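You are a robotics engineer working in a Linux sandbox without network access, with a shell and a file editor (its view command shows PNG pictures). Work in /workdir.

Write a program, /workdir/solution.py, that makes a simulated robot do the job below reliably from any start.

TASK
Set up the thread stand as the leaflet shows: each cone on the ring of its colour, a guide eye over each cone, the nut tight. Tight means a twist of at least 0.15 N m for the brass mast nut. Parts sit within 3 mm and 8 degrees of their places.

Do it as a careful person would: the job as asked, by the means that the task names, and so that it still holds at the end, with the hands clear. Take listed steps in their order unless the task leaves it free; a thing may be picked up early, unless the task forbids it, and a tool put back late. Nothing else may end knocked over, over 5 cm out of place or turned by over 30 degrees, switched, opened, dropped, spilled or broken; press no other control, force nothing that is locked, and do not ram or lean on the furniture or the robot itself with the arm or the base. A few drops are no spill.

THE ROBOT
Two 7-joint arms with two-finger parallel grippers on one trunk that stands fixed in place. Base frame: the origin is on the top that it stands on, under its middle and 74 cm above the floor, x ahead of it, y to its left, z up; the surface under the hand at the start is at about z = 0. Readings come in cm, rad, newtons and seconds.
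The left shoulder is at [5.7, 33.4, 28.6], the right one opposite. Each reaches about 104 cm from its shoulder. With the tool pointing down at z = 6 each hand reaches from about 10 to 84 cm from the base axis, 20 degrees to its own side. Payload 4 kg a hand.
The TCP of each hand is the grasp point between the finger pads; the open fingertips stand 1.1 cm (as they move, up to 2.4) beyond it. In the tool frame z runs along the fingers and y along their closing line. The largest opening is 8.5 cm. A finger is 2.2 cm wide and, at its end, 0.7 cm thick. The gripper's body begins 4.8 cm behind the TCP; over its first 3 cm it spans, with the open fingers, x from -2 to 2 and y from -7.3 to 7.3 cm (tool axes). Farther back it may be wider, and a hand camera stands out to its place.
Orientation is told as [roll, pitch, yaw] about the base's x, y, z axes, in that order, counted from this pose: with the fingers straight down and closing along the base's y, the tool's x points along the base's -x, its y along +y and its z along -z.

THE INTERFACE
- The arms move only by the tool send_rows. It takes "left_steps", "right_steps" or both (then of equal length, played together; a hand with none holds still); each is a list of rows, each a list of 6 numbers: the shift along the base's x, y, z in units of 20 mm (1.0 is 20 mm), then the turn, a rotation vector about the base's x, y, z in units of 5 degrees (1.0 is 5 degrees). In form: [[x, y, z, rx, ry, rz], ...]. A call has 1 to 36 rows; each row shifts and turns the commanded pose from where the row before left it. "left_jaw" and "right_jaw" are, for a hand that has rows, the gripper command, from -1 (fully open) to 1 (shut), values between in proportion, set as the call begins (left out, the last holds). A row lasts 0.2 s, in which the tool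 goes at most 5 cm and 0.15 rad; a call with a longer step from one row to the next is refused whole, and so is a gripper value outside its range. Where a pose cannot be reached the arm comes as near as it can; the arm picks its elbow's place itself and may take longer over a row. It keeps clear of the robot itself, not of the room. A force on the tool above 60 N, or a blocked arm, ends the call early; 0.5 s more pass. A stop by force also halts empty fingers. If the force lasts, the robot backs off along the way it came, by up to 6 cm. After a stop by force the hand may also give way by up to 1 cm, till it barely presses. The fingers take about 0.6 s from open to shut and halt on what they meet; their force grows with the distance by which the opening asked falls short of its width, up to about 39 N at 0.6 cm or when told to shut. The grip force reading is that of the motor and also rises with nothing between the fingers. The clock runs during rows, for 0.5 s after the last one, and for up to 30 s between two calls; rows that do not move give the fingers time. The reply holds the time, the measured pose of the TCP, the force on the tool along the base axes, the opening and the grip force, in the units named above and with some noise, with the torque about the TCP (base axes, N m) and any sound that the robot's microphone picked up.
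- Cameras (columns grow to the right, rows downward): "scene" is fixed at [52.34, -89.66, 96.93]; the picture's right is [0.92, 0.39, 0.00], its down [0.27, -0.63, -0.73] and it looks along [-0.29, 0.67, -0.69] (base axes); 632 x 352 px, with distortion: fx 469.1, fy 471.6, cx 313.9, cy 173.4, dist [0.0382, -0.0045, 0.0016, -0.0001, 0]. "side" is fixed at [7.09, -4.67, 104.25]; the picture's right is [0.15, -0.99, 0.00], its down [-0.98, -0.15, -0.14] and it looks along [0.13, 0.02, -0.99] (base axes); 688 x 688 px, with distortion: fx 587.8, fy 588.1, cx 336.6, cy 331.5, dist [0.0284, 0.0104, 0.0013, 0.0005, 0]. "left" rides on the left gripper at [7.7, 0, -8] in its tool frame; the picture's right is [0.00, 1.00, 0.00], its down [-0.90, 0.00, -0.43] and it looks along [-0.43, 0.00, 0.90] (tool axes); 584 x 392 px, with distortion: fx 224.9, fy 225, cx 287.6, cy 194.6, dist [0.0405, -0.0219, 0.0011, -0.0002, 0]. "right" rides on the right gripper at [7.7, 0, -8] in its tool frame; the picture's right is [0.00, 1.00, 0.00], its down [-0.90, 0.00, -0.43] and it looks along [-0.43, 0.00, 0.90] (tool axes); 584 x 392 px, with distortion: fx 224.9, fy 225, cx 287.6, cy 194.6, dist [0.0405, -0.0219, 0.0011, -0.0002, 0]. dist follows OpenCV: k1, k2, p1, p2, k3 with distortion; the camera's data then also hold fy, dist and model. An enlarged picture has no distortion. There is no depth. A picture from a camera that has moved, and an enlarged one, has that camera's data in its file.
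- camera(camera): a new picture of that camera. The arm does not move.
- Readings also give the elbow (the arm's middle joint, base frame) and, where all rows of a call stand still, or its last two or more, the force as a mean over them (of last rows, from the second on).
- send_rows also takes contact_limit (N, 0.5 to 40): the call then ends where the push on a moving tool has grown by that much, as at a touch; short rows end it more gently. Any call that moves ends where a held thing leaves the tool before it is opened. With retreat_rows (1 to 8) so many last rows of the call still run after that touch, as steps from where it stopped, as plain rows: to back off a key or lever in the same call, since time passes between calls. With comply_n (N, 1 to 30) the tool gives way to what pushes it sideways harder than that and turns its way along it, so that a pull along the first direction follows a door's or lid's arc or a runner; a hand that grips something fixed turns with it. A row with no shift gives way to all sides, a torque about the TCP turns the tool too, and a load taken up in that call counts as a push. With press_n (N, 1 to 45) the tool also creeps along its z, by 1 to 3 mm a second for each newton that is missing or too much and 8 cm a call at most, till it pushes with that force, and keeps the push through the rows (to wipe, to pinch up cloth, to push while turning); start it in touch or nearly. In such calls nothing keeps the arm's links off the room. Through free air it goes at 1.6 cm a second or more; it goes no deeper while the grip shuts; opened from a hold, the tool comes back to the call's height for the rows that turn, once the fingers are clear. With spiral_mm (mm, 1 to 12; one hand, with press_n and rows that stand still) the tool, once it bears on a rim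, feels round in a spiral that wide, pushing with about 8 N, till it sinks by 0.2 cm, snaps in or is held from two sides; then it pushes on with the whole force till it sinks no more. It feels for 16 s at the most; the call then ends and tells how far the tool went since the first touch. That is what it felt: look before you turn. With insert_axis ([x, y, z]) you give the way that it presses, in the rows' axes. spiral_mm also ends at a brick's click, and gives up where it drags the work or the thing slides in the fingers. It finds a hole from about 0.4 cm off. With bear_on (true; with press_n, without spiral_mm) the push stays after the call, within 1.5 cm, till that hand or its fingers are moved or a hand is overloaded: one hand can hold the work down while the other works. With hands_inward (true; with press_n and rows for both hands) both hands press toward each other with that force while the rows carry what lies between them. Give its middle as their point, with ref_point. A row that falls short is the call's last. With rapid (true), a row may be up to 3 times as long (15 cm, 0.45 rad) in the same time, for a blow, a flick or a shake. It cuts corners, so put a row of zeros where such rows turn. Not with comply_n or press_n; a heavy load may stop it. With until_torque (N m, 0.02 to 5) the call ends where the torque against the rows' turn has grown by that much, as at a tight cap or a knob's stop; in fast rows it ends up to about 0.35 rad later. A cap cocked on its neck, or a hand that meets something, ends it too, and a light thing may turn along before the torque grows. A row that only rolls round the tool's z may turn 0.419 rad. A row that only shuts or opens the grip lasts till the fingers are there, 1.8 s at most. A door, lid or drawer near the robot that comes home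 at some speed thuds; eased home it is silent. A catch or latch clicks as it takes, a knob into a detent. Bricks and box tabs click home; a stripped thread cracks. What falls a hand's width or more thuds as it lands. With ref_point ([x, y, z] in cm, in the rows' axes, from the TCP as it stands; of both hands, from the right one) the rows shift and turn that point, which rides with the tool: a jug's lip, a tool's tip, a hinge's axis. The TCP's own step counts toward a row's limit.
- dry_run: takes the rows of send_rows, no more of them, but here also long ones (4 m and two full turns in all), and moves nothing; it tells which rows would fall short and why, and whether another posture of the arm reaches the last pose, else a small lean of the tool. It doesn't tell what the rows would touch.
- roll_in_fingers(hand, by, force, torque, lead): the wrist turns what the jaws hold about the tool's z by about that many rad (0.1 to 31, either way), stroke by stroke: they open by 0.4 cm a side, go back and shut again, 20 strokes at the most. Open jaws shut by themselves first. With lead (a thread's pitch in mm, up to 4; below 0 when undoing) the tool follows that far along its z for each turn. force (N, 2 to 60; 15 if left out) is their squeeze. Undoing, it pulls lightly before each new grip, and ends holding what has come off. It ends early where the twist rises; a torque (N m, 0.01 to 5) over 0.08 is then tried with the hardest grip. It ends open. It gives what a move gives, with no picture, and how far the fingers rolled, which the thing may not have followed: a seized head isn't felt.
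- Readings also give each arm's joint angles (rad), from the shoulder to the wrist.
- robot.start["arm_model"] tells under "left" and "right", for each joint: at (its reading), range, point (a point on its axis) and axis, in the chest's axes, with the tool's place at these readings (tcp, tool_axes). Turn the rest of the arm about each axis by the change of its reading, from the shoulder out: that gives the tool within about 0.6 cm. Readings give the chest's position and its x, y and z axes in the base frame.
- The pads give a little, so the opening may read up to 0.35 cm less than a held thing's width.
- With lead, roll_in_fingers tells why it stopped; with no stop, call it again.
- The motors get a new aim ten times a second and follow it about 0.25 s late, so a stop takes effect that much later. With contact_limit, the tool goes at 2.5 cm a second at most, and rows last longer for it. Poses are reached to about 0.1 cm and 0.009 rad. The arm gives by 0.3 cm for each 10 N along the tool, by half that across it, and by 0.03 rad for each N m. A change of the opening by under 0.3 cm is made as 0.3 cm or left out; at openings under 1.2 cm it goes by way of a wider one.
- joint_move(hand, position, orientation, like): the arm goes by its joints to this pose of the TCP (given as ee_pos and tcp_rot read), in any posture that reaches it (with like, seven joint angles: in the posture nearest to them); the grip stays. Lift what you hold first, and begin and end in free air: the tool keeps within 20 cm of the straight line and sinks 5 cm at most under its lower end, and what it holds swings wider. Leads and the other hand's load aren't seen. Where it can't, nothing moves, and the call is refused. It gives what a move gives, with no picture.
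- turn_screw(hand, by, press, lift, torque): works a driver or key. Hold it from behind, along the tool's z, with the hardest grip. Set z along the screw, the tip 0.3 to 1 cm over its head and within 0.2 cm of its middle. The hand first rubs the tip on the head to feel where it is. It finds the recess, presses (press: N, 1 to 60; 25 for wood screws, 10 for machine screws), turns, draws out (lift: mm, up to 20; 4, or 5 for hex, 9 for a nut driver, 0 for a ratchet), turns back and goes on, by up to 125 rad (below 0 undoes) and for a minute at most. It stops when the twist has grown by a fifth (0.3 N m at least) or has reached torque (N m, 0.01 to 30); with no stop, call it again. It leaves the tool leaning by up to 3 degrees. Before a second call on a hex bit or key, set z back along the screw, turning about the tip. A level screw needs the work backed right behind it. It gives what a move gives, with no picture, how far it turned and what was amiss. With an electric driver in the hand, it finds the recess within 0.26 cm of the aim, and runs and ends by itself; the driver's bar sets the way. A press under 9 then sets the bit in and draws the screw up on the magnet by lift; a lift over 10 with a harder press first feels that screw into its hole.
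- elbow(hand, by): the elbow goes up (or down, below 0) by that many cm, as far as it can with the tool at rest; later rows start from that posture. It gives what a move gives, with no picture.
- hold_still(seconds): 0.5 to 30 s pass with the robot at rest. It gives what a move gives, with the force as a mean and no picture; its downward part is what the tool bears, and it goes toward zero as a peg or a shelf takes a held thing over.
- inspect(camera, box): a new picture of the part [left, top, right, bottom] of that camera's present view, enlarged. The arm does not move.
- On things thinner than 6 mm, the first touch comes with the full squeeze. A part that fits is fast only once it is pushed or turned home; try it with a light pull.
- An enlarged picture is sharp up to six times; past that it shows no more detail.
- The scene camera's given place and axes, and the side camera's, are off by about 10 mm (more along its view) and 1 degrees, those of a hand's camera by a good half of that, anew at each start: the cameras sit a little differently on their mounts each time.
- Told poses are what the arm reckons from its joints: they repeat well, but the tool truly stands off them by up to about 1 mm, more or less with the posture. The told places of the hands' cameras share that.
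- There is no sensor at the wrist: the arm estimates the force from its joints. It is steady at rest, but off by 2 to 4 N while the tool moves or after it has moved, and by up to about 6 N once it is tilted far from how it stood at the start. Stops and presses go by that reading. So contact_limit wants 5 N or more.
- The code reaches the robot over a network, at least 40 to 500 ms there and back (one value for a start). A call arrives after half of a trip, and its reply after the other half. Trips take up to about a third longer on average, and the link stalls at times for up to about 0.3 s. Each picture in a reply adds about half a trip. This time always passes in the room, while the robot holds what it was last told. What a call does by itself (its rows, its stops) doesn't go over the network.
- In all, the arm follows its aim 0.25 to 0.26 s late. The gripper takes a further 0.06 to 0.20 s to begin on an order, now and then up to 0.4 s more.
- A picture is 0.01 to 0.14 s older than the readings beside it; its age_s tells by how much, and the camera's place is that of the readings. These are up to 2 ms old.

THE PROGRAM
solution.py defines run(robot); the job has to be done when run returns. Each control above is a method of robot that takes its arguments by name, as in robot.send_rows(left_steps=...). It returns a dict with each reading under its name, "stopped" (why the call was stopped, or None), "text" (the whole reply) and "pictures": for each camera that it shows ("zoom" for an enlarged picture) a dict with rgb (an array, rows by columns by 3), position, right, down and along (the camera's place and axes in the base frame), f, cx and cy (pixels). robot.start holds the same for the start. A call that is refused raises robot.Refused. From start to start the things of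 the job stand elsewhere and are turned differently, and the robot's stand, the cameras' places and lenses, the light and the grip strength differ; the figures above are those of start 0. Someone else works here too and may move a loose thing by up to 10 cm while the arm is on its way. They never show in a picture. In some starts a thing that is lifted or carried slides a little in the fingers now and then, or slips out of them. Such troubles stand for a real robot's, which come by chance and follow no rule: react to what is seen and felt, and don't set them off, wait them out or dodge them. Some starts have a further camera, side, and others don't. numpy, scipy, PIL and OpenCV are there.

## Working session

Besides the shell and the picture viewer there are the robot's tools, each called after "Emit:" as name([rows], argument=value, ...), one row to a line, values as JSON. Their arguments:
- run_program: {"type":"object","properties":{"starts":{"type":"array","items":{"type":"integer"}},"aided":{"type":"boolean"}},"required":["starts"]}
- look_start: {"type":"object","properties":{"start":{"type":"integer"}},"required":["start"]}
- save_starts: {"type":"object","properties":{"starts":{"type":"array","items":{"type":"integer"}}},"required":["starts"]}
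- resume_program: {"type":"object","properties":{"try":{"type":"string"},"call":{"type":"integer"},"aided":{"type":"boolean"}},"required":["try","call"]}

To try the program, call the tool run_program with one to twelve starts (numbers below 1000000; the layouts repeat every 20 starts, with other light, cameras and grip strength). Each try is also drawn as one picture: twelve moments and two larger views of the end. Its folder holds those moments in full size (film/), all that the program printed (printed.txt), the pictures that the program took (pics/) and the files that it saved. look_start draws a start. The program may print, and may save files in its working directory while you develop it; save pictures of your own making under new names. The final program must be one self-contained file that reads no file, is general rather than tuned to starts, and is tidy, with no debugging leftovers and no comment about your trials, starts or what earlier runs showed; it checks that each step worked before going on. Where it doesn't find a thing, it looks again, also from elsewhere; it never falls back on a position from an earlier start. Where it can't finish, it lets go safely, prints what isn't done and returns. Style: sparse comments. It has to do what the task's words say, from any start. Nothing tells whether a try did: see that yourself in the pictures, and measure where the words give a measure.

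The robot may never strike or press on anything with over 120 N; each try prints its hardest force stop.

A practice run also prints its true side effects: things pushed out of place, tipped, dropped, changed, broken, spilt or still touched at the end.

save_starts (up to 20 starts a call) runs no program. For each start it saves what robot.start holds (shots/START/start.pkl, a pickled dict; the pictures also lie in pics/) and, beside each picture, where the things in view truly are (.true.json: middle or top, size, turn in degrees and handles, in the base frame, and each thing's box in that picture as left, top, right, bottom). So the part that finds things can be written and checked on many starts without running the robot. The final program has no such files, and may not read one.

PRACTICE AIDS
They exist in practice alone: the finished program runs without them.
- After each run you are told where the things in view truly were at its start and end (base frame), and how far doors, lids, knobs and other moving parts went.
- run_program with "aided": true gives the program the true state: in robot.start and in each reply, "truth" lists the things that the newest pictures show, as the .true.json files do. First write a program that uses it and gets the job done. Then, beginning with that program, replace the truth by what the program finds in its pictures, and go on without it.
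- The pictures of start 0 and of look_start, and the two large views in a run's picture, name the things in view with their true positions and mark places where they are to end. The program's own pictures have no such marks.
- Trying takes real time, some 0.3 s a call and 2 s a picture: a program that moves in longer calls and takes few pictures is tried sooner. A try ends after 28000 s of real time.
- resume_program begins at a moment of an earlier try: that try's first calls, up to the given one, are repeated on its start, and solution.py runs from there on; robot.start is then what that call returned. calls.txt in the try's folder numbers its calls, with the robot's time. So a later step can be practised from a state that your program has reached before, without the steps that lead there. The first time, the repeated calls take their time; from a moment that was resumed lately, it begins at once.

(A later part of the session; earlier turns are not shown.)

```bash
cd /workdir/dev/src; cat f_arm.py g_scene.py
```

```text
# Motion

WRIST_BACK = 31.0
WRIST_SPAN = (25.0, 71.5)
TWIST_RANGE = np.radians([8, 318])


class Rig:
    """The robot with its newest readings."""

    def __init__(self, robot):
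        self.robot = robot
        self.readings = robot.start

    def call(self, control, **arguments):
        try:
            reply = getattr(self.robot, control)(**arguments)
        except self.robot.Refused as refusal:
            raise Trouble(f"{control} was refused: {refusal}") from refusal
        if "left_ee_pos" in reply:
            self.readings = reply
        return reply


class Arm:
    def __init__(self, rig, name):
        self.rig, self.name, self.side = rig, name, HANDS[name]
        start = rig.robot.start
        self.shoulder = np.add(start["chest position"], start["arm_model"][name]["point"][1])
        self.lens = start["pictures"][name]
        self.mount = np.zeros(6)
        self.calibrated = self.emptied = False
        self.aim, self.aim_axes = self.place, self.axes

    def read(self, what):
        return np.array(self.rig.readings[f"{self.name}_{what}"], float)

    @property
    def place(self):
        return self.read("ee_pos")

    @property
    def axes(self):
        return Rotation.from_euler("xyz", self.read("tcp_rot")).as_matrix() @ FINGERS_DOWN

    @property
    def opening(self):
        return float(self.read("opening"))

    @property
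    def pose(self):
        """The commanded pose."""
        yaw = np.arctan2(-self.aim_axes[0, 1], self.aim_axes[1, 1])
        lean = np.arctan2(-self.aim_axes[:, 2] @ heading(yaw), -self.aim_axes[2, 2])
        return np.r_[self.aim, yaw, lean]

    def balls(self):
        """Balls that fill the arm as it stands."""
        elbow, wrist = self.read("elbow"), self.place - WRIST_BACK * self.axes[:, 2]
        links = np.vstack([np.linspace(self.shoulder, elbow, 6)[1:], np.linspace(elbow, wrist, 5)[1:]])
        hand = np.linspace(wrist, self.place - 6 * self.axes[:, 2], 4)
        return [np.r_[point, 7.0] for point in links] + [np.r_[point, 10.0] for point in hand]

    def to_polar(self, poses):
        """(radius, bearing, z, twist, lean) about the shoulder; the last joint bounds the twist."""
        poses = np.asarray(poses, float)
        dx, dy = poses[..., 0] - self.shoulder[0], poses[..., 1] - self.shoulder[1]
        bearing = np.arctan2(dy, dx)
        twist = (self.side * (poses[..., 3] - bearing) + 0.3) % (2 * np.pi) - 0.3
        return np.stack([np.hypot(dx, dy), bearing, poses[..., 2], twist, poses[..., 4]], -1)

    def from_polar(self, polar):
        radius, bearing, z, twist, lean = np.moveaxis(np.asarray(polar, float), -1, 0)
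        return np.stack([self.shoulder[0] + radius * np.cos(bearing), self.shoulder[1] + radius * np.sin(bearing),
                         z, bearing + self.side * twist, lean], -1)

    def reach_margin(self, poses):
        poses = np.atleast_2d(poses)
        span = np.linalg.norm(poses[:, :3] - WRIST_BACK * tool_axes(poses)[:, :, 2] - self.shoulder, axis=1)
        return np.minimum(span - WRIST_SPAN[0], WRIST_SPAN[1] - span)

    def can_take(self, poses):
        twist = self.to_polar(np.atleast_2d(poses))[:, 3]
        return (self.reach_margin(poses) > 0) & (twist >= TWIST_RANGE[0]) & (twist <= TWIST_RANGE[1])

    def trace(self, corners):
        """Poses a row apart along a line through polar corners."""
        poses = []
        for start, end in zip(corners, corners[1:]):
            fine = self.from_polar(np.linspace(start, end, 9))
            shift = np.linalg.norm(np.diff(fine[:, :3], axis=0), axis=1).max() * 8
            turn = np.hypot(*(fine[-1, 3:] - fine[0, 3:]))
            if shift > 0.02 or turn > 0.002:
                poses.append(self.from_polar(np.linspace(start, end, int(max(shift / 3.5, turn / 0.135)) + 2)[1:]))
        return np.vstack(poses) if poses else self.from_polar(corners[-1:])

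    def routes(self, goal, obstacles, opening, load, floor):
        """Ways to the goal that rise, swing round the shoulder and come down: clear and short ones first."""
        start, end = self.to_polar(self.pose), self.to_polar(goal)
        expected = np.pi - 0.3 - self.read("joint angles")[6]
        start[3] = expected + wrap(start[3] - expected)
        wanted = min(3.0, *(obstacles.clearance([self.pose, goal], opening, load) - 0.2))
        ranked = []
        for rise, radius, timing, slope in product((0, 4, 9, 16, 24), (None, 30, 24, 19, 38), (0.5, 0, 1), (0, 1)):
            if slope and abs(start[2] - end[2]) < 5:
                continue
            first, last = start.copy(), end.copy()
            first[2], last[2] = np.maximum([start[2], end[2]] if slope else [max(start[2], end[2])] * 2, floor) + rise
            out, back = first.copy(), last.copy()
            if radius:
                out[0] = back[0] = radius
            if timing == 0.5:
                middle = [out, back]
            else:
                turned = (out if timing == 0 else back).copy()
                turned[3:] = (back if timing == 0 else out)[3:]
                middle = [out, turned, back]
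            path = self.trace([start, first, *middle, last, end])
            gap = obstacles.clearance(path, opening, load).min()
            short = min(self.reach_margin(path).min() - min(0, *self.reach_margin([self.pose, goal])), 0)
            cost = len(path) + 60 * max(wanted - gap, 0) - 40 * short + 10 * slope
            if gap > min(wanted, 0.3):
                ranked.append((cost, len(ranked), path))
                if len(ranked) == 1 and cost == len(path):
                    yield ranked.pop()[2]
        yield from (path for _, _, path in sorted(ranked)[:5])

    def rows(self, poses, start=None):
        places = np.vstack([self.aim if start is None else start[:3], np.asarray(poses)[:, :3]])
        axes = [self.aim_axes if start is None else tool_axes(start), *tool_axes(poses)]
        turns = np.degrees([turn_between(a, b) for a, b in zip(axes, axes[1:])])
        return np.hstack([np.diff(places, axis=0) / 2, turns / 5]).tolist()

    def falls_short(self, poses):
        picks = np.unique(np.linspace(0, len(poses) - 1, 36).round().astype(int))
        reply = self.rig.call("dry_run", **{f"{self.name}_steps": self.rows(poses[picks])})
        dbg("    dry", self.name, reply["text"][:230]) if "fall short" in reply["text"] else None
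        return "fall short" in reply["text"]

    def follow(self, poses, opening=None, **options):
        """Send the hand through the poses; False if it was stopped or fell short."""
        poses = np.atleast_2d(poses)
        if opening is not None:
            options[f"{self.name}_jaw"] = float(np.clip(1 - opening / 4.25, -1, 1))
        for first in range(0, len(poses), 36):
            leg, origin = poses[first:first + 36], self.aim
            reply = self.rig.call("send_rows", **{f"{self.name}_steps": self.rows(leg)}, **options)
            self.aim, self.aim_axes = leg[-1, :3].copy(), tool_axes(leg[-1])
            miss, twist = self.place - self.aim, turn_between(self.aim_axes, self.axes)
            dbg("    move", self.name, leg[-1], "miss", miss, twist * 1000, "F", self.read("contact_force"), "o", self.opening, (reply["stopped"] or "")[:200], reply.get("sound", ""))
            self.emptied |= "left the tool" in (reply["stopped"] or "")
            if reply["stopped"] or np.linalg.norm(miss) > 0.6 or np.linalg.norm(twist) > 0.04:
                self.resync(origin if "contact_limit" in options else None)
                return False
            self.aim = self.aim + 0.2 * miss
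            self.aim_axes = turn_matrix(0.2 * twist) @ self.aim_axes
        return True

    def resync(self, origin=None):
        """After a stop the commanded pose is where the tool got to, on the line from `origin` if it kept to one."""
        place = self.place
        if origin is not None and np.linalg.norm(self.aim - origin) > 0.01:
            along = (self.aim - origin) / np.linalg.norm(self.aim - origin)
            on_line = origin + along * ((place - origin) @ along)
            if np.linalg.norm(on_line - place) < 0.3 and np.linalg.norm(turn_between(self.aim_axes, self.axes)) < 0.02:
                self.aim = on_line
                return
        self.aim, self.aim_axes = place, self.axes

    def line(self, goal, step=2.5):
        start = self.pose
        change = np.array(goal, float) - start
        change[3] = wrap(change[3])
        count = int(max(np.linalg.norm(change[:3]) / step, np.hypot(*change[3:]) / 0.12)) + 1
        return start + np.linspace(0, 1, count + 1)[1:, None] * change

    def slide(self, goal, step=2.5, **options):
        return self.follow(self.line(goal, step), **options)

    def shift_to(self, z, step=2.5, **options):
        goal = self.pose
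        goal[2] = z
        return self.slide(goal, step, **options)

    def set_jaws(self, opening):
        self.emptied = False
        self.follow([self.pose] * (3 + int(abs(opening - self.opening) / 2.5)), opening)

    def feel_down(self, width, force):
        """Feel for a hole in a spiral `width` mm wide, and push into it."""
        reply = self.rig.call("send_rows", **{f"{self.name}_steps": [[0] * 6] * 3}, press_n=force, spiral_mm=width,
                              insert_axis=[0, 0, -1])
        dbg("    spiral", reply["text"][-300:])
        self.resync()

    def travel(self, goal, obstacles, load=(), floor=0.0, then=None, opening=None):
        """Go to the goal by a clear route from which the poses `then` are in reach as well."""
        width = max(self.opening, opening or 0)
        refused = 0
        for path in self.routes(np.asarray(goal, float), obstacles, width, load, floor):
            if not self.falls_short(path if then is None else np.vstack([path, then])):
                return self.follow(path, opening)
            refused += 1
            if refused == 3:
                break
        return False

    def camera_pose(self, camera, yaw, lean=0.0):
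        """The pose that puts the hand's camera at a point."""
        pose = np.array([0, 0, 0, yaw, lean], float)
        pose[:3] = camera - tool_axes(pose) @ HAND_CAMERA
        return pose

    def picture(self, box=None):
        if box is None:
            return View(self.rig.call("camera", camera=self.name)["pictures"][self.name], self.mount)
        return View(self.rig.call("inspect", camera=self.name, box=[int(v) for v in box])["pictures"]["zoom"], self.mount)

    def look_at(self, points, margin):
        """An enlarged picture of the points with `margin` cm around them."""
        told = np.column_stack([[0, 1, 0], [-0.9026, 0, -0.4305], [-0.4305, 0, 0.9026]])
        right, down, along = (self.axes @ told).T
        view = View(dict(self.lens, position=self.place + self.axes @ HAND_CAMERA, right=right, down=down, along=along),
                    self.mount)
        points = np.atleast_2d(points)
        pixels, pad = view.project(points), margin * view.pixels_per_cm(points.mean(0))
        low, high = pixels.min(0) - pad, pixels.max(0) + pad
        half = view.size / 2 * np.clip(((high - low) / view.size).max(), 1 / 6, 1)
        middle = np.clip((low + high) / 2, half, view.size - half)
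        return self.picture([*np.ceil(middle - half), *np.floor(middle + half)])


# Knowing where things are

SAFE_HEIGHT = 13.5
AHEAD = np.array([24.0, 0, 0])
YAWS = np.arange(48) * 2 * np.pi / 48
NEAREST_FIRST = np.array(sorted(wrap(YAWS[::4]), key=abs))
TILES = [[x, y, x + 219, y + 147] for x, y in product((0, 182, 365), (0, 105))]
LOOKOUTS = [[(31, 18, 42, 0, 0), (25, 19, 36, 0, 0.28)],
            [(36, 52, 42, 0.8, 0), (44, 6, 42, 0, 0.2), (8, 14, 36, -1.5, 0.2), (16, 62, 42, 1.5, 0.1), (52, 34, 42, 0, 0.3)]]
CALIBRATION_VIEWS = [(0.7, (1, 9, 33)), (2.1, (-13, -9, 36)), (3.5, (-12, 9, 32)), (4.9, (1, -9, 34))]
LEAST_MATCH = {"base": 0.55, "block": 0.55, "cone": 0.5, "mast": 0.6}


class Scene:
    """What is known of the table, and the ways to look at it."""

    def __init__(self, robot):
        self.rig = Rig(robot)
        self.arms = [Arm(self.rig, name) for name in HANDS]
        self.base, self.base_in_doubt = Thing("base", AHEAD), True
        self.things, self.riders, self.leaflets = [self.base], [], []
        self.arm, self.resting = None, set()

    def obstacles(self, arm=None, without=(), above=0.0):
        posts = [post for thing in self.things if thing not in without for post in thing.posts() if post[4] > above]
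        balls = [ball for other in self.arms if arm and other is not arm for ball in other.balls()]
        return Obstacles(ROBOT_POSTS + posts, balls, self.leaflets)

    def cover(self, arm, thing):
        """What may hide the thing from the arm's camera."""
        around = self.obstacles(without=[thing], above=thing.place[2] + 0.1)
        balls = hand_balls(arm.opening)
        return Obstacles(around.posts, np.c_[arm.place + balls[:, :3] @ arm.axes.T, balls[:, 3]], [])

    def go_to_any(self, arm, poses, margin=2.0):
        """Take the first of the poses that is clear and in reach."""
        poses, obstacles = np.array(poses, float), self.obstacles(arm)
        fit = arm.can_take(poses) & (obstacles.clearance(poses, 8.5) > margin)
        return any(arm.travel(pose, obstacles, floor=SAFE_HEIGHT + 2.5) for pose in poses[fit][:5])

    def rest(self, arm):
        """Park the arm high up, away from the work and from the wall."""
        if arm in self.resting:
            return
        twist = np.clip(arm.to_polar(arm.pose)[3], 1.0, 4.5)
        polar = np.array(list(product((30, 22), arm.side * np.radians([-25, -10, 10, 35, 55, 80, 110]), (42, 54), (twist, 1.5, 3, 4.5), [0])))
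        poses = arm.from_polar(polar)
        away = np.linalg.norm(poses[:, :3] - self.base.place, axis=1)
        costs = np.abs(polar[:, 3] - twist) + 2 * np.abs(polar[:, 1] - arm.side) + 0.2 * polar[:, 2] - 0.05 * polar[:, 0]
        costs -= 0.5 * np.minimum(away, 55) + 2 * np.minimum(self.obstacles(arm).clearance(poses, 8.5), 8)
        if not self.go_to_any(arm, poses[np.argsort(costs)], 3.0):
            raise Trouble(f"the {arm.name} arm has no way out")
        self.resting.add(arm)

    def use(self, arm):
        self.rest(next(other for other in self.arms if other is not arm))
        self.resting.discard(arm)
        self.arm = arm
        if not (arm.calibrated or self.base_in_doubt) and apart(arm.shoulder, self.base.place) < 68:
            self.calibrate(arm)

    def calibrate(self, arm):
        """Fit the camera's true place on the hand to pictures of the base from four sides."""
        views, edges = [], []
        bearing = np.arctan2(*(self.base.place - arm.shoulder)[1::-1])
        for twist, offset in sorted(CALIBRATION_VIEWS, reverse=bool(arm.to_polar(arm.pose)[3] > 2.8)):
            yaws = bearing + arm.side * (twist + np.array([0, 0.3, -0.3]))
            poses = [arm.camera_pose(self.base.place + turn_matrix(yaw * UP) @ (offset * np.array([1, mirror, 1])) + rise * UP, yaw)
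                     for rise in (0, 7) for mirror in (1, -1) for yaw in yaws]
            if self.go_to_any(arm, poses):
                span = 2.0 if views else 5.0
                view = arm.look_at(circle(self.base.place + DISC_TOP * UP, DISC_RADIUS), span)
                cover = self.cover(arm, self.base)
                frame = fit_outline([view], OUTLINES["base"], Frame(self.base.place, self.base.axes),
                                    [span, span, 0, 0, 0, span / 20], [1, 1, 1.5, 0.02, 0.02, 0.1], cover)
                if frame.match > LEAST_MATCH["base"]:
                    views.append(view)
                    edges.append(find_edges(view, visible_rows(view, OUTLINES["base"], frame, cover), frame, 3))
                    self.move_base(frame.place, frame.yaw)
        if len(views) < 2:
            self.base_in_doubt = True
            raise Trouble("the base was not seen well enough to set the camera by")
        frame, arm.mount, spread = fit_mount(views, edges, Frame(self.base.place, self.base.axes))
        dbg("  mount", arm.name, arm.mount[:3], arm.mount[3:] * 1000, len(views), "spread %.2f" % spread, TRUE(self.base, frame))
        if spread > 0.6:
            raise Trouble("the pictures of the base do not agree")
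        self.move_base(frame.place, frame.yaw)
        arm.calibrated = True

    def fit(self, arm, thing, span, rise=0.0):
        """Where the thing stands, within `span` cm of where it is thought to, or None."""
        frame, outline = Frame(thing.place, thing.axes), OUTLINES[thing.kind]
        period = KINDS[thing.kind].period
        view = arm.look_at(frame.points(outline[:, :3]), span + 0.5)
        turn = min(period / 2, 0.25 * span if thing.kind == "base" else period)
        rise = rise if arm.calibrated else 1.5
        frame = fit_outline([view], outline, frame, [span, span, 0.3 * (rise > 0.25), 0, 0, turn],
                            [1, 1, rise, 0, 0, 0.1 * (period > 0)], self.cover(arm, thing))
        dbg("  fit", thing.kind, thing.colour, frame.place, "yaw %.3f match %.2f" % (frame.yaw, frame.match), TRUE(thing, frame))
        if thing.kind == "cone" and cone_colour(view, frame.place + KINDS["cone"].height * UP)[0] != thing.colour:
            return None
        return frame if frame.match > LEAST_MATCH.get(thing.kind, 0.62) else None

    def measure(self, arm, thing, span):
        frame = self.fit(arm, thing, span)
        if frame and thing is self.base:
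            self.move_base(frame.place, frame.yaw)
        elif frame:
            thing.place, thing.yaw = np.r_[frame.place[:2], thing.place[2]], frame.yaw
        return frame is not None

    def is_new(self, found, camera):
        room = Obstacles(ROBOT_POSTS, [], self.leaflets)
        if room.gap(np.linspace(found.place + KINDS[found.kind].height * UP, camera, 30)).min() < -1.2:
            return False
        return all(apart(found.place, thing.place) > 0.8 * max(KINDS[thing.kind].radius, KINDS[found.kind].radius) + 1
                   for thing in self.things)

    def scan(self, arm, kinds):
        """Add the things of these kinds that the arm's camera shows from where it is."""
        views = [arm.picture(box) for box in TILES]
        found = [thing for view in views for kind in kinds for thing in FINDERS[kind](view)]
        refuted = []
        for thing in sorted(found, key=lambda thing: (-KINDS[thing.kind].height, -thing.score)):
            doubts = sum(other.kind == thing.kind and apart(other.place, thing.place) < 1 for other in refuted)
            if not doubts and self.is_new(thing, views[0].place):
                (self.things if self.measure(arm, thing, 0.8) else refuted).append(thing)

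    def look_round(self, place):
        """Bring a camera over the surroundings of a place; gives its arm, or None."""
        for arm in sorted(self.arms, key=lambda arm: apart(arm.shoulder, place) + 25 * (arm in self.resting)):
            self.use(arm)
            poses = [arm.camera_pose(place * [1, 1, 0] + height * UP - back * heading(yaw), yaw, lean)
                     for height, back, lean in ((36, 7, 0), (44, 8, 0), (36, 16, -0.2), (36, -3, 0.3)) for yaw in arm.pose[3] + NEAREST_FIRST]
            if self.go_to_any(arm, poses, 3.0):
                return arm

    def lookouts(self, near):
        """Bring the cameras to one lookout after another; yields the arm that is there."""
        for lookouts, arm in product(LOOKOUTS, sorted(self.arms, key=lambda arm: apart(arm.shoulder, near))):
            for x, y, z, yaw, lean in lookouts:
                self.use(arm)
                poses = [(x - back, arm.side * y, z, arm.side * (yaw + turn), lean) for back in (0, 6) for turn in (0, 0.6, 1.2)]
                dbg("lookout", arm.name, x, y)
                if self.go_to_any(arm, poses, 4.0):
                    yield arm

    def move_base(self, place, yaw):
        """Note a new pose of the base, for it and for what is fitted on it."""
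        old_place, turn = self.base.place, wrap(yaw - self.base.yaw, THIRD)
        for thing in (self.base, *self.riders):
            thing.place = place * [1, 1, 0] + turn_matrix(turn * UP) @ (thing.place - old_place)
            thing.yaw += turn

    def spot_base(self, arm):
        """Whether the arm's camera shows the base, where it was or anywhere else."""
        known = Thing("base", self.base.place, self.base.yaw)
        for guess in (*sorted(find_bases(arm.picture()), key=lambda base: -base.score), known):
            self.move_base(guess.place, guess.yaw)
            if self.measure(arm, self.base, 1.5):
                return True
        return False

    def find_base(self):
        doubted, self.base_in_doubt = self.base.place, True
        arm = self.look_round(doubted)
        if not (arm and self.spot_base(arm) or any(self.spot_base(arm) for arm in self.lookouts(doubted))):
            raise Trouble("the base was not found")
        self.base_in_doubt = False

    def all_of(self, kind):
        return [thing for thing in self.things if thing.kind == kind]

    def find_leaflets(self, near):
        views = [View(self.rig.call("camera", camera=name)["pictures"][name]) for name in self.rig.robot.start["pictures"]]
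        leaflet, score = find_leaflet(views, near)
        dbg("leaflet", np.array(leaflet), "%.2f" % score, TRUE_LEAFLET(leaflet))
        if score > 0.8:
            self.leaflets = [leaflet] + [other for other in self.leaflets if apart(other, leaflet) > LEAFLET_WIDTH / 2]
```

```bash
cd /workdir/dev/src; cat h_job.py
```

```text
# Handling parts

LEANS = np.radians([0, 8, 15, 22, 29, 36, 44, -8, -15, -22, -30])
SPARE_OPENING = 1.6
TOUCH = 7.0

# Search spans and freedoms for a held part that sits as it was taken, or that has slid.
AS_TAKEN = {"": ([0.3, 0.2, 0, 0, 0, 0], [0.3, 0.3, 0.15, 0.01, 0.03, 0]),
            "washer": ([0.3, 0.2, 0, 0, 0, 0, 0.08], [0.3, 0.3, 0.008, 0.004, 0.004, 0, 0.1]),
            "guide": ([0.3, 0.2, 0, 0, 0, 0.2], [0.3, 0.3, 0.15, 0.01, 0.03, 0.05]),
            "mast": ([0.1, 0.1, 0, 0, 0.012, 0], [0.04, 0.1, 0.02, 0.01, 0.02, 0])}
SLID = ([0.5, 0, 0.6, 0, 0.25, 0], [0, 0, 0.15, 0, 0.03, 0])


def grip_poses(kind, place, yaws, lean):
    """Poses in which the fingertips hold an upright part; a leaning hand takes it nearer to their lower corner."""
    part = KINDS[kind]
    offset = (0.8 if part.height < 1 else 0.6) * np.clip(lean / 0.25, -1, 1)
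    poses = np.zeros((len(yaws), 5))
    poses[:, 3], poses[:, 4] = yaws, lean
    tips = place + (part.tips + (1.1 - abs(offset)) * abs(np.sin(lean))) * UP
    poses[:, :3] = tips - tool_axes(poses) @ [-offset, 0, finger_reach(part.width)]
    return poses


def raised(poses, by):
    return poses + by * np.eye(5)[2]


def lift_from(kind, place):
    """How far the hand goes up from a grip at this place for the fingers to clear the part, and the part all else."""
    return max(SAFE_HEIGHT - place[2], KINDS[kind].height - KINDS[kind].tips + 2.5, 5.0)


def load_balls(kind, below):
    """Balls about the TCP that fill a part whose foot hangs `below` under it."""
    ring = circle([0, 0, 0.5 - below], KINDS[kind].radius, 10)
    core = np.linspace([0, 0, 1.2 - below], [0, 0, 0], 6)
    return np.vstack([np.c_[ring, np.full(10, 0.5)], np.c_[core, np.full(6, 1.2)]])


def best_apart(costs, most):
    """Indices of the lowest finite costs, no two of them close together round the circle."""
    picks = []
    for k in np.argsort(costs):
        if np.isfinite(costs[k]) and len(picks) < most and all(abs(wrap(k - other, len(costs))) > 3 for other in picks):
            picks.append(k)
    return picks


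class Handler(Scene):
    """Picks up, carries and puts down upright parts."""

    def __init__(self, robot):
        super().__init__(robot)
        self.held = self.hold = self.lean = None
        self.way_out = 0.0
        self.vacated, self.last_seen = [], []
        self.setbacks = Counter()

    def stance_costs(self, arm, thing, lean, without=()):
        """For each of YAWS past the thing's own, the cost of holding it where it stands."""
        poses = grip_poses(thing.kind, thing.place, thing.yaw + YAWS, lean)
        lift = lift_from(thing.kind, thing.place)
        column = np.concatenate([raised(poses, rise) for rise in (0, 1.5, 3.5, lift / 2, lift)])
        obstacles = self.obstacles(without=[thing, *without], above=thing.place[2] + 0.1)
        gap = obstacles.clearance(column, KINDS[thing.kind].width + SPARE_OPENING).reshape(5, -1).min(0)
        reach = arm.reach_margin(column).reshape(5, -1).min(0)
        twist = arm.to_polar(poses)[:, 3]
        costs = 4 * np.maximum(1.5 - gap, 0) + 0.3 * np.maximum(4 - gap, 0) + np.maximum(3 - reach, 0)
        costs += 3 * ((twist - 2.85) / 2.7) ** 4 + 4 * self.setbacks[(arm, lean, *thing.place // 2)]
        return np.where((gap > 0.1) & (reach > 0) & arm.can_take(poses), costs, np.inf)

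    def note_setback(self, arm, lean, place):
        self.setbacks[(arm, lean, *place // 2)] += 1

    def transfers(self, thing, seat, leans=LEANS):
        """Ways (cost, arm, lean, yaw) to pick the thing up so that it can be put at the seat, the best first."""
        period = KINDS[thing.kind].period or YAWS[1]
        pairs = np.where(np.abs(wrap(YAWS[:, None] - YAWS, period)) < 0.01, 0, np.inf)
        if thing.kind == "mast":
            pairs[np.abs(wrap(YAWS, SIXTH)) > 0.01] = np.inf
        ways = []
        for arm, lean in product(self.arms, leans):
            picks = self.stance_costs(arm, thing, lean)
            if np.isfinite(picks).any():
                twists = [arm.to_polar(grip_poses(end.kind, end.place, end.yaw + YAWS, lean))[:, 3] for end in (thing, seat)]
                costs = pairs + self.stance_costs(arm, seat, lean, [thing]) + 0.3 * np.abs(twists[0][:, None] - twists[1])
                costs = costs.min(1) + picks + max(9 * lean, -14 * lean) + 1.5 * (arm in self.resting)
                costs += 0.2 * np.abs(twists[0] - arm.to_polar(arm.pose)[3])
                ways += [(costs[k], arm, lean, thing.yaw + YAWS[k]) for k in best_apart(costs, 3)]
        return sorted(ways, key=lambda way: way[0])

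    def free_spots(self, thing):
        """Places on the table with room for the thing: first those where parts stood, then those round the base."""
        spots = np.vstack([*self.vacated[::-1], *(circle(self.base.place, radius, 24) for radius in (15, 19, 23))])
        gaps = self.obstacles(without=[thing]).gap(spots + 0.3 * UP) - KINDS[thing.kind].radius
        order = np.argsort(-np.minimum(gaps, 4) - 2 * (np.arange(len(spots)) < len(self.vacated)), kind="stable")
        return [Thing(thing.kind, spots[k], thing.yaw, thing.colour) for k in order if gaps[k] > 1.0]

    def look_down_on(self, arm, thing, load=(), yaws=YAWS, lean=0.0):
        """Bring the camera straight over a thing."""
        camera = thing.place * [1, 1, 0] + max(thing.place[2] + KINDS[thing.kind].height + 16.5, SAFE_HEIGHT + 11) * UP
        poses = np.array([arm.camera_pose(camera, yaw, lean) for yaw in yaws])
        obstacles = self.obstacles(arm, [self.held])
        turning = np.abs(arm.to_polar(poses)[:, 3] - arm.to_polar(arm.pose)[3])
        costs = np.where(arm.can_take(poses) & (obstacles.clearance(poses, arm.opening, load) > 1.5), turning, np.inf)
        return any(arm.travel(poses[k], obstacles, load, floor=poses[k, 2]) for k in best_apart(costs, 3))

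    def lose(self, thing, how="is not where it was"):
        self.things = [other for other in self.things if other is not thing and (thing.kind, other.kind) != ("mast", "block")]
        self.last_seen.append(thing.place)
        raise Trouble(f"the {thing.kind} {how}")

    def hover_over(self, thing, ways):
        """Bring a hand over the thing in the first of the ways that its arm can go; gives that way."""
        lift = lift_from(thing.kind, thing.place)
        for cost, arm, lean, yaw in ways[:8]:
            self.use(arm)
            grip = grip_poses(thing.kind, thing.place, [yaw], lean)[0]
            dbg("pick", thing.kind, thing.place, arm.name, np.degrees([lean, yaw]), "cost %.1f" % cost)
            if arm.travel(raised(grip, lift), self.obstacles(arm), floor=SAFE_HEIGHT + 2.5,
                          then=raised(grip, np.linspace(lift, 0, 4)[:, None]), opening=KINDS[thing.kind].width + SPARE_OPENING):
                self.way_out = grip[2] + lift
                return arm, lean, yaw
            self.note_setback(arm, lean, thing.place)
        raise Trouble(f"no arm gets to the {thing.kind}")

    def pick(self, thing, ways):
        """Take the thing and lift it; gives the arm that holds it."""
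        kind, planned = KINDS[thing.kind], thing.place
        arm, lean, yaw = self.hover_over(thing, ways)
        lift = lift_from(thing.kind, thing.place)
        if thing.kind == "mast" and not self.fit(arm, thing, 0.3):
            self.lose(thing)
        for rise, span in ((min(lift, kind.height - kind.tips + 1.5), 1.5), (0, 0.5)):
            if thing.kind != "mast" and not self.measure(arm, thing, span):
                self.lose(thing)
            if apart(thing.place, planned) > 1.0:
                raise Trouble(f"the {thing.kind} has been moved")
            grip = grip_poses(thing.kind, thing.place, [yaw], lean)[0]
            if rise:
                arm.slide(raised(grip, lift))
            if not arm.slide(raised(grip, rise), contact_limit=TOUCH):
                self.note_setback(arm, lean, thing.place)
                raise Trouble(f"the hand met something on its way to the {thing.kind}")
        arm.set_jaws(kind.width - kind.squeeze)
        if arm.emptied:
            arm.set_jaws(kind.width - kind.squeeze)
        dbg("  gripped", arm.opening, arm.read("grasp_force"))
        if not kind.narrowest < arm.opening < kind.width + 0.5:
            arm.set_jaws(kind.width + SPARE_OPENING)
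            self.note_setback(arm, lean, thing.place)
            raise Trouble(f"the fingers got no hold of the {thing.kind}")
        self.held, self.lean = thing, lean
        self.hold = Frame((thing.place - arm.place) @ arm.axes,
                          arm.axes.T @ turn_matrix((thing.yaw if kind.period == THIRD else yaw) * UP))
        if thing.kind == "washer":
            self.hold.axes[:, 1] *= 1 - kind.squeeze / kind.width
        self.vacated += [thing.place] * int(thing.place[2] == 0)
        for rise, step in ((3.5, 0.9), (lift, 2.5)):
            arm.shift_to(grip[2] + rise, step)
            self.check_hold(arm, look=thing.kind == "washer" and rise < lift)
        return arm

    def cover(self, arm, thing):
        if self.held:
            self.held.place = self.held_frame(arm).place
        return super().cover(arm, thing)

    def held_frame(self, arm):
        return Frame(arm.place + arm.axes @ self.hold.place, arm.axes @ self.hold.axes)

    def check_hold(self, arm, look=False):
        self.held.place = self.held_frame(arm).place
        doubtful, arm.emptied = look or arm.emptied, False
        if arm.opening < KINDS[self.held.kind].narrowest or doubtful and not self.measure_hold(arm):
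            thing, self.held = self.held, None
            DROP(self, arm, thing)
            self.note_setback(arm, self.lean, thing.place * [1, 1, 0])
            self.lose(thing, "slipped out of the fingers")

    def measure_hold(self, arm):
        """See how the part sits in the fingers now."""
        thing, guess = self.held, self.held_frame(arm)
        kind, outline = KINDS[thing.kind], OUTLINES["held mast" if thing.kind == "mast" else thing.kind]
        if thing.kind == "mast":
            views = [arm.look_at(guess.points(np.array([[0, 0, z]])), margin) for z, margin in ((1.0, 2.5), (MAST_LENGTH - 1, 2.0))]
        else:
            views = [arm.look_at(guess.points(outline[:, :3]), 0.8)]
        best, (span, freedom) = Frame(guess.place, guess.axes), AS_TAKEN.get(thing.kind, AS_TAKEN[""])
        for more_span, more_freedom in ((0, 0), np.pad(SLID, ((0, 0), (0, len(span) - 6)))):
            frame = fit_outline(views, outline, guess, np.add(span, more_span), np.add(freedom, more_freedom),
                                self.cover(arm, thing), kind.tips + 0.4)
            dbg("  hold", thing.kind, (frame.place - guess.place) @ guess.axes, turn_between(guess.axes / np.linalg.norm(guess.axes, axis=0), frame.axes / np.linalg.norm(frame.axes, axis=0)) @ guess.axes * 1000, "sq %.2f" % (np.linalg.norm(frame.axes[:, 1]) * kind.width), "match %.2f" % frame.match, TRUE(thing, frame))
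            if frame.match > best.match + 0.08:
                best = frame
            if best.match > 0.88:
                break
        if best.match > LEAST_MATCH.get(thing.kind, 0.62):
            self.hold = Frame((best.place - arm.place) @ arm.axes, arm.axes.T @ best.axes)
            return True
        return False

    def pose_for(self, arm, seat, yaw=None):
        """The hand's pose that stands the held part upright at the seat, turned as near to `yaw` as it may be."""
        pose = np.r_[0, 0, 0, arm.pose[3] if yaw is None else yaw, 0]
        pose[4] = np.arctan2(self.hold.axes[0, 2], -self.hold.axes[2, 2])
        period = KINDS[seat.kind].period
        if period:
            pose[3] += wrap(seat.yaw - Frame(pose[:3], tool_axes(pose) @ self.hold.axes).yaw, period)
        pose[:3] = seat.place - tool_axes(pose) @ self.hold.place
        return pose

    def carry(self, arm, seat):
        """Bring the held part over the seat."""
        thing, lift = self.held, lift_from(seat.kind, seat.place)
        costs = self.stance_costs(arm, seat, self.lean, [thing])
        poses = np.array([self.pose_for(arm, seat, seat.yaw + yaw) for yaw in YAWS])
        costs = costs[np.round((poses[:, 3] - seat.yaw) / YAWS[1]).astype(int) % len(YAWS)]
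        costs += 0.3 * np.abs(arm.to_polar(poses)[:, 3] - arm.to_polar(arm.pose)[3]) + np.abs(poses[:, 3] - seat.yaw - YAWS)
        below = poses[0, 2] - seat.place[2]
        for k in best_apart(costs, 4):
            arrived = arm.travel(raised(poses[k], lift), self.obstacles(arm, [thing]), load_balls(seat.kind, below),
                                 floor=SAFE_HEIGHT + below, then=raised(poses[k], np.linspace(lift, 0, 4)[:, None]))
            self.check_hold(arm)
            if arrived:
                self.way_out = poses[k, 2] + lift
                return True
        self.note_setback(arm, self.lean, seat.place)
        return False

    def let_go(self, arm):
        """Open the fingers where the part stands and go straight up."""
        thing, self.held = self.held, None
        arm.set_jaws(KINDS[thing.kind].width + 1.2)
        self.back_out()

    def back_out(self):
        if self.way_out > self.arm.pose[2]:
            self.arm.shift_to(self.way_out)
        self.way_out = 0.0

    def put_aside(self, arm, spots):
        """Stand the held part on the table at the first of the spots that the arm gets to."""
        thing = self.held
        spot = next((spot for spot in spots[:30] if self.carry(arm, spot)), None)
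        if not spot:
            raise Trouble(f"there is no place to put the {thing.kind} down")
        self.measure_hold(arm)
        pose = self.pose_for(arm, spot)
        arm.slide(np.r_[pose[:2], arm.pose[2], pose[3:]])
        if arm.slide(raised(pose, 1.5), contact_limit=TOUCH):
            arm.slide(raised(pose, -0.05), 0.3, contact_limit=TOUCH)
        self.check_hold(arm)
        self.let_go(arm)
        thing.place, thing.yaw = spot.place, spot.yaw
```

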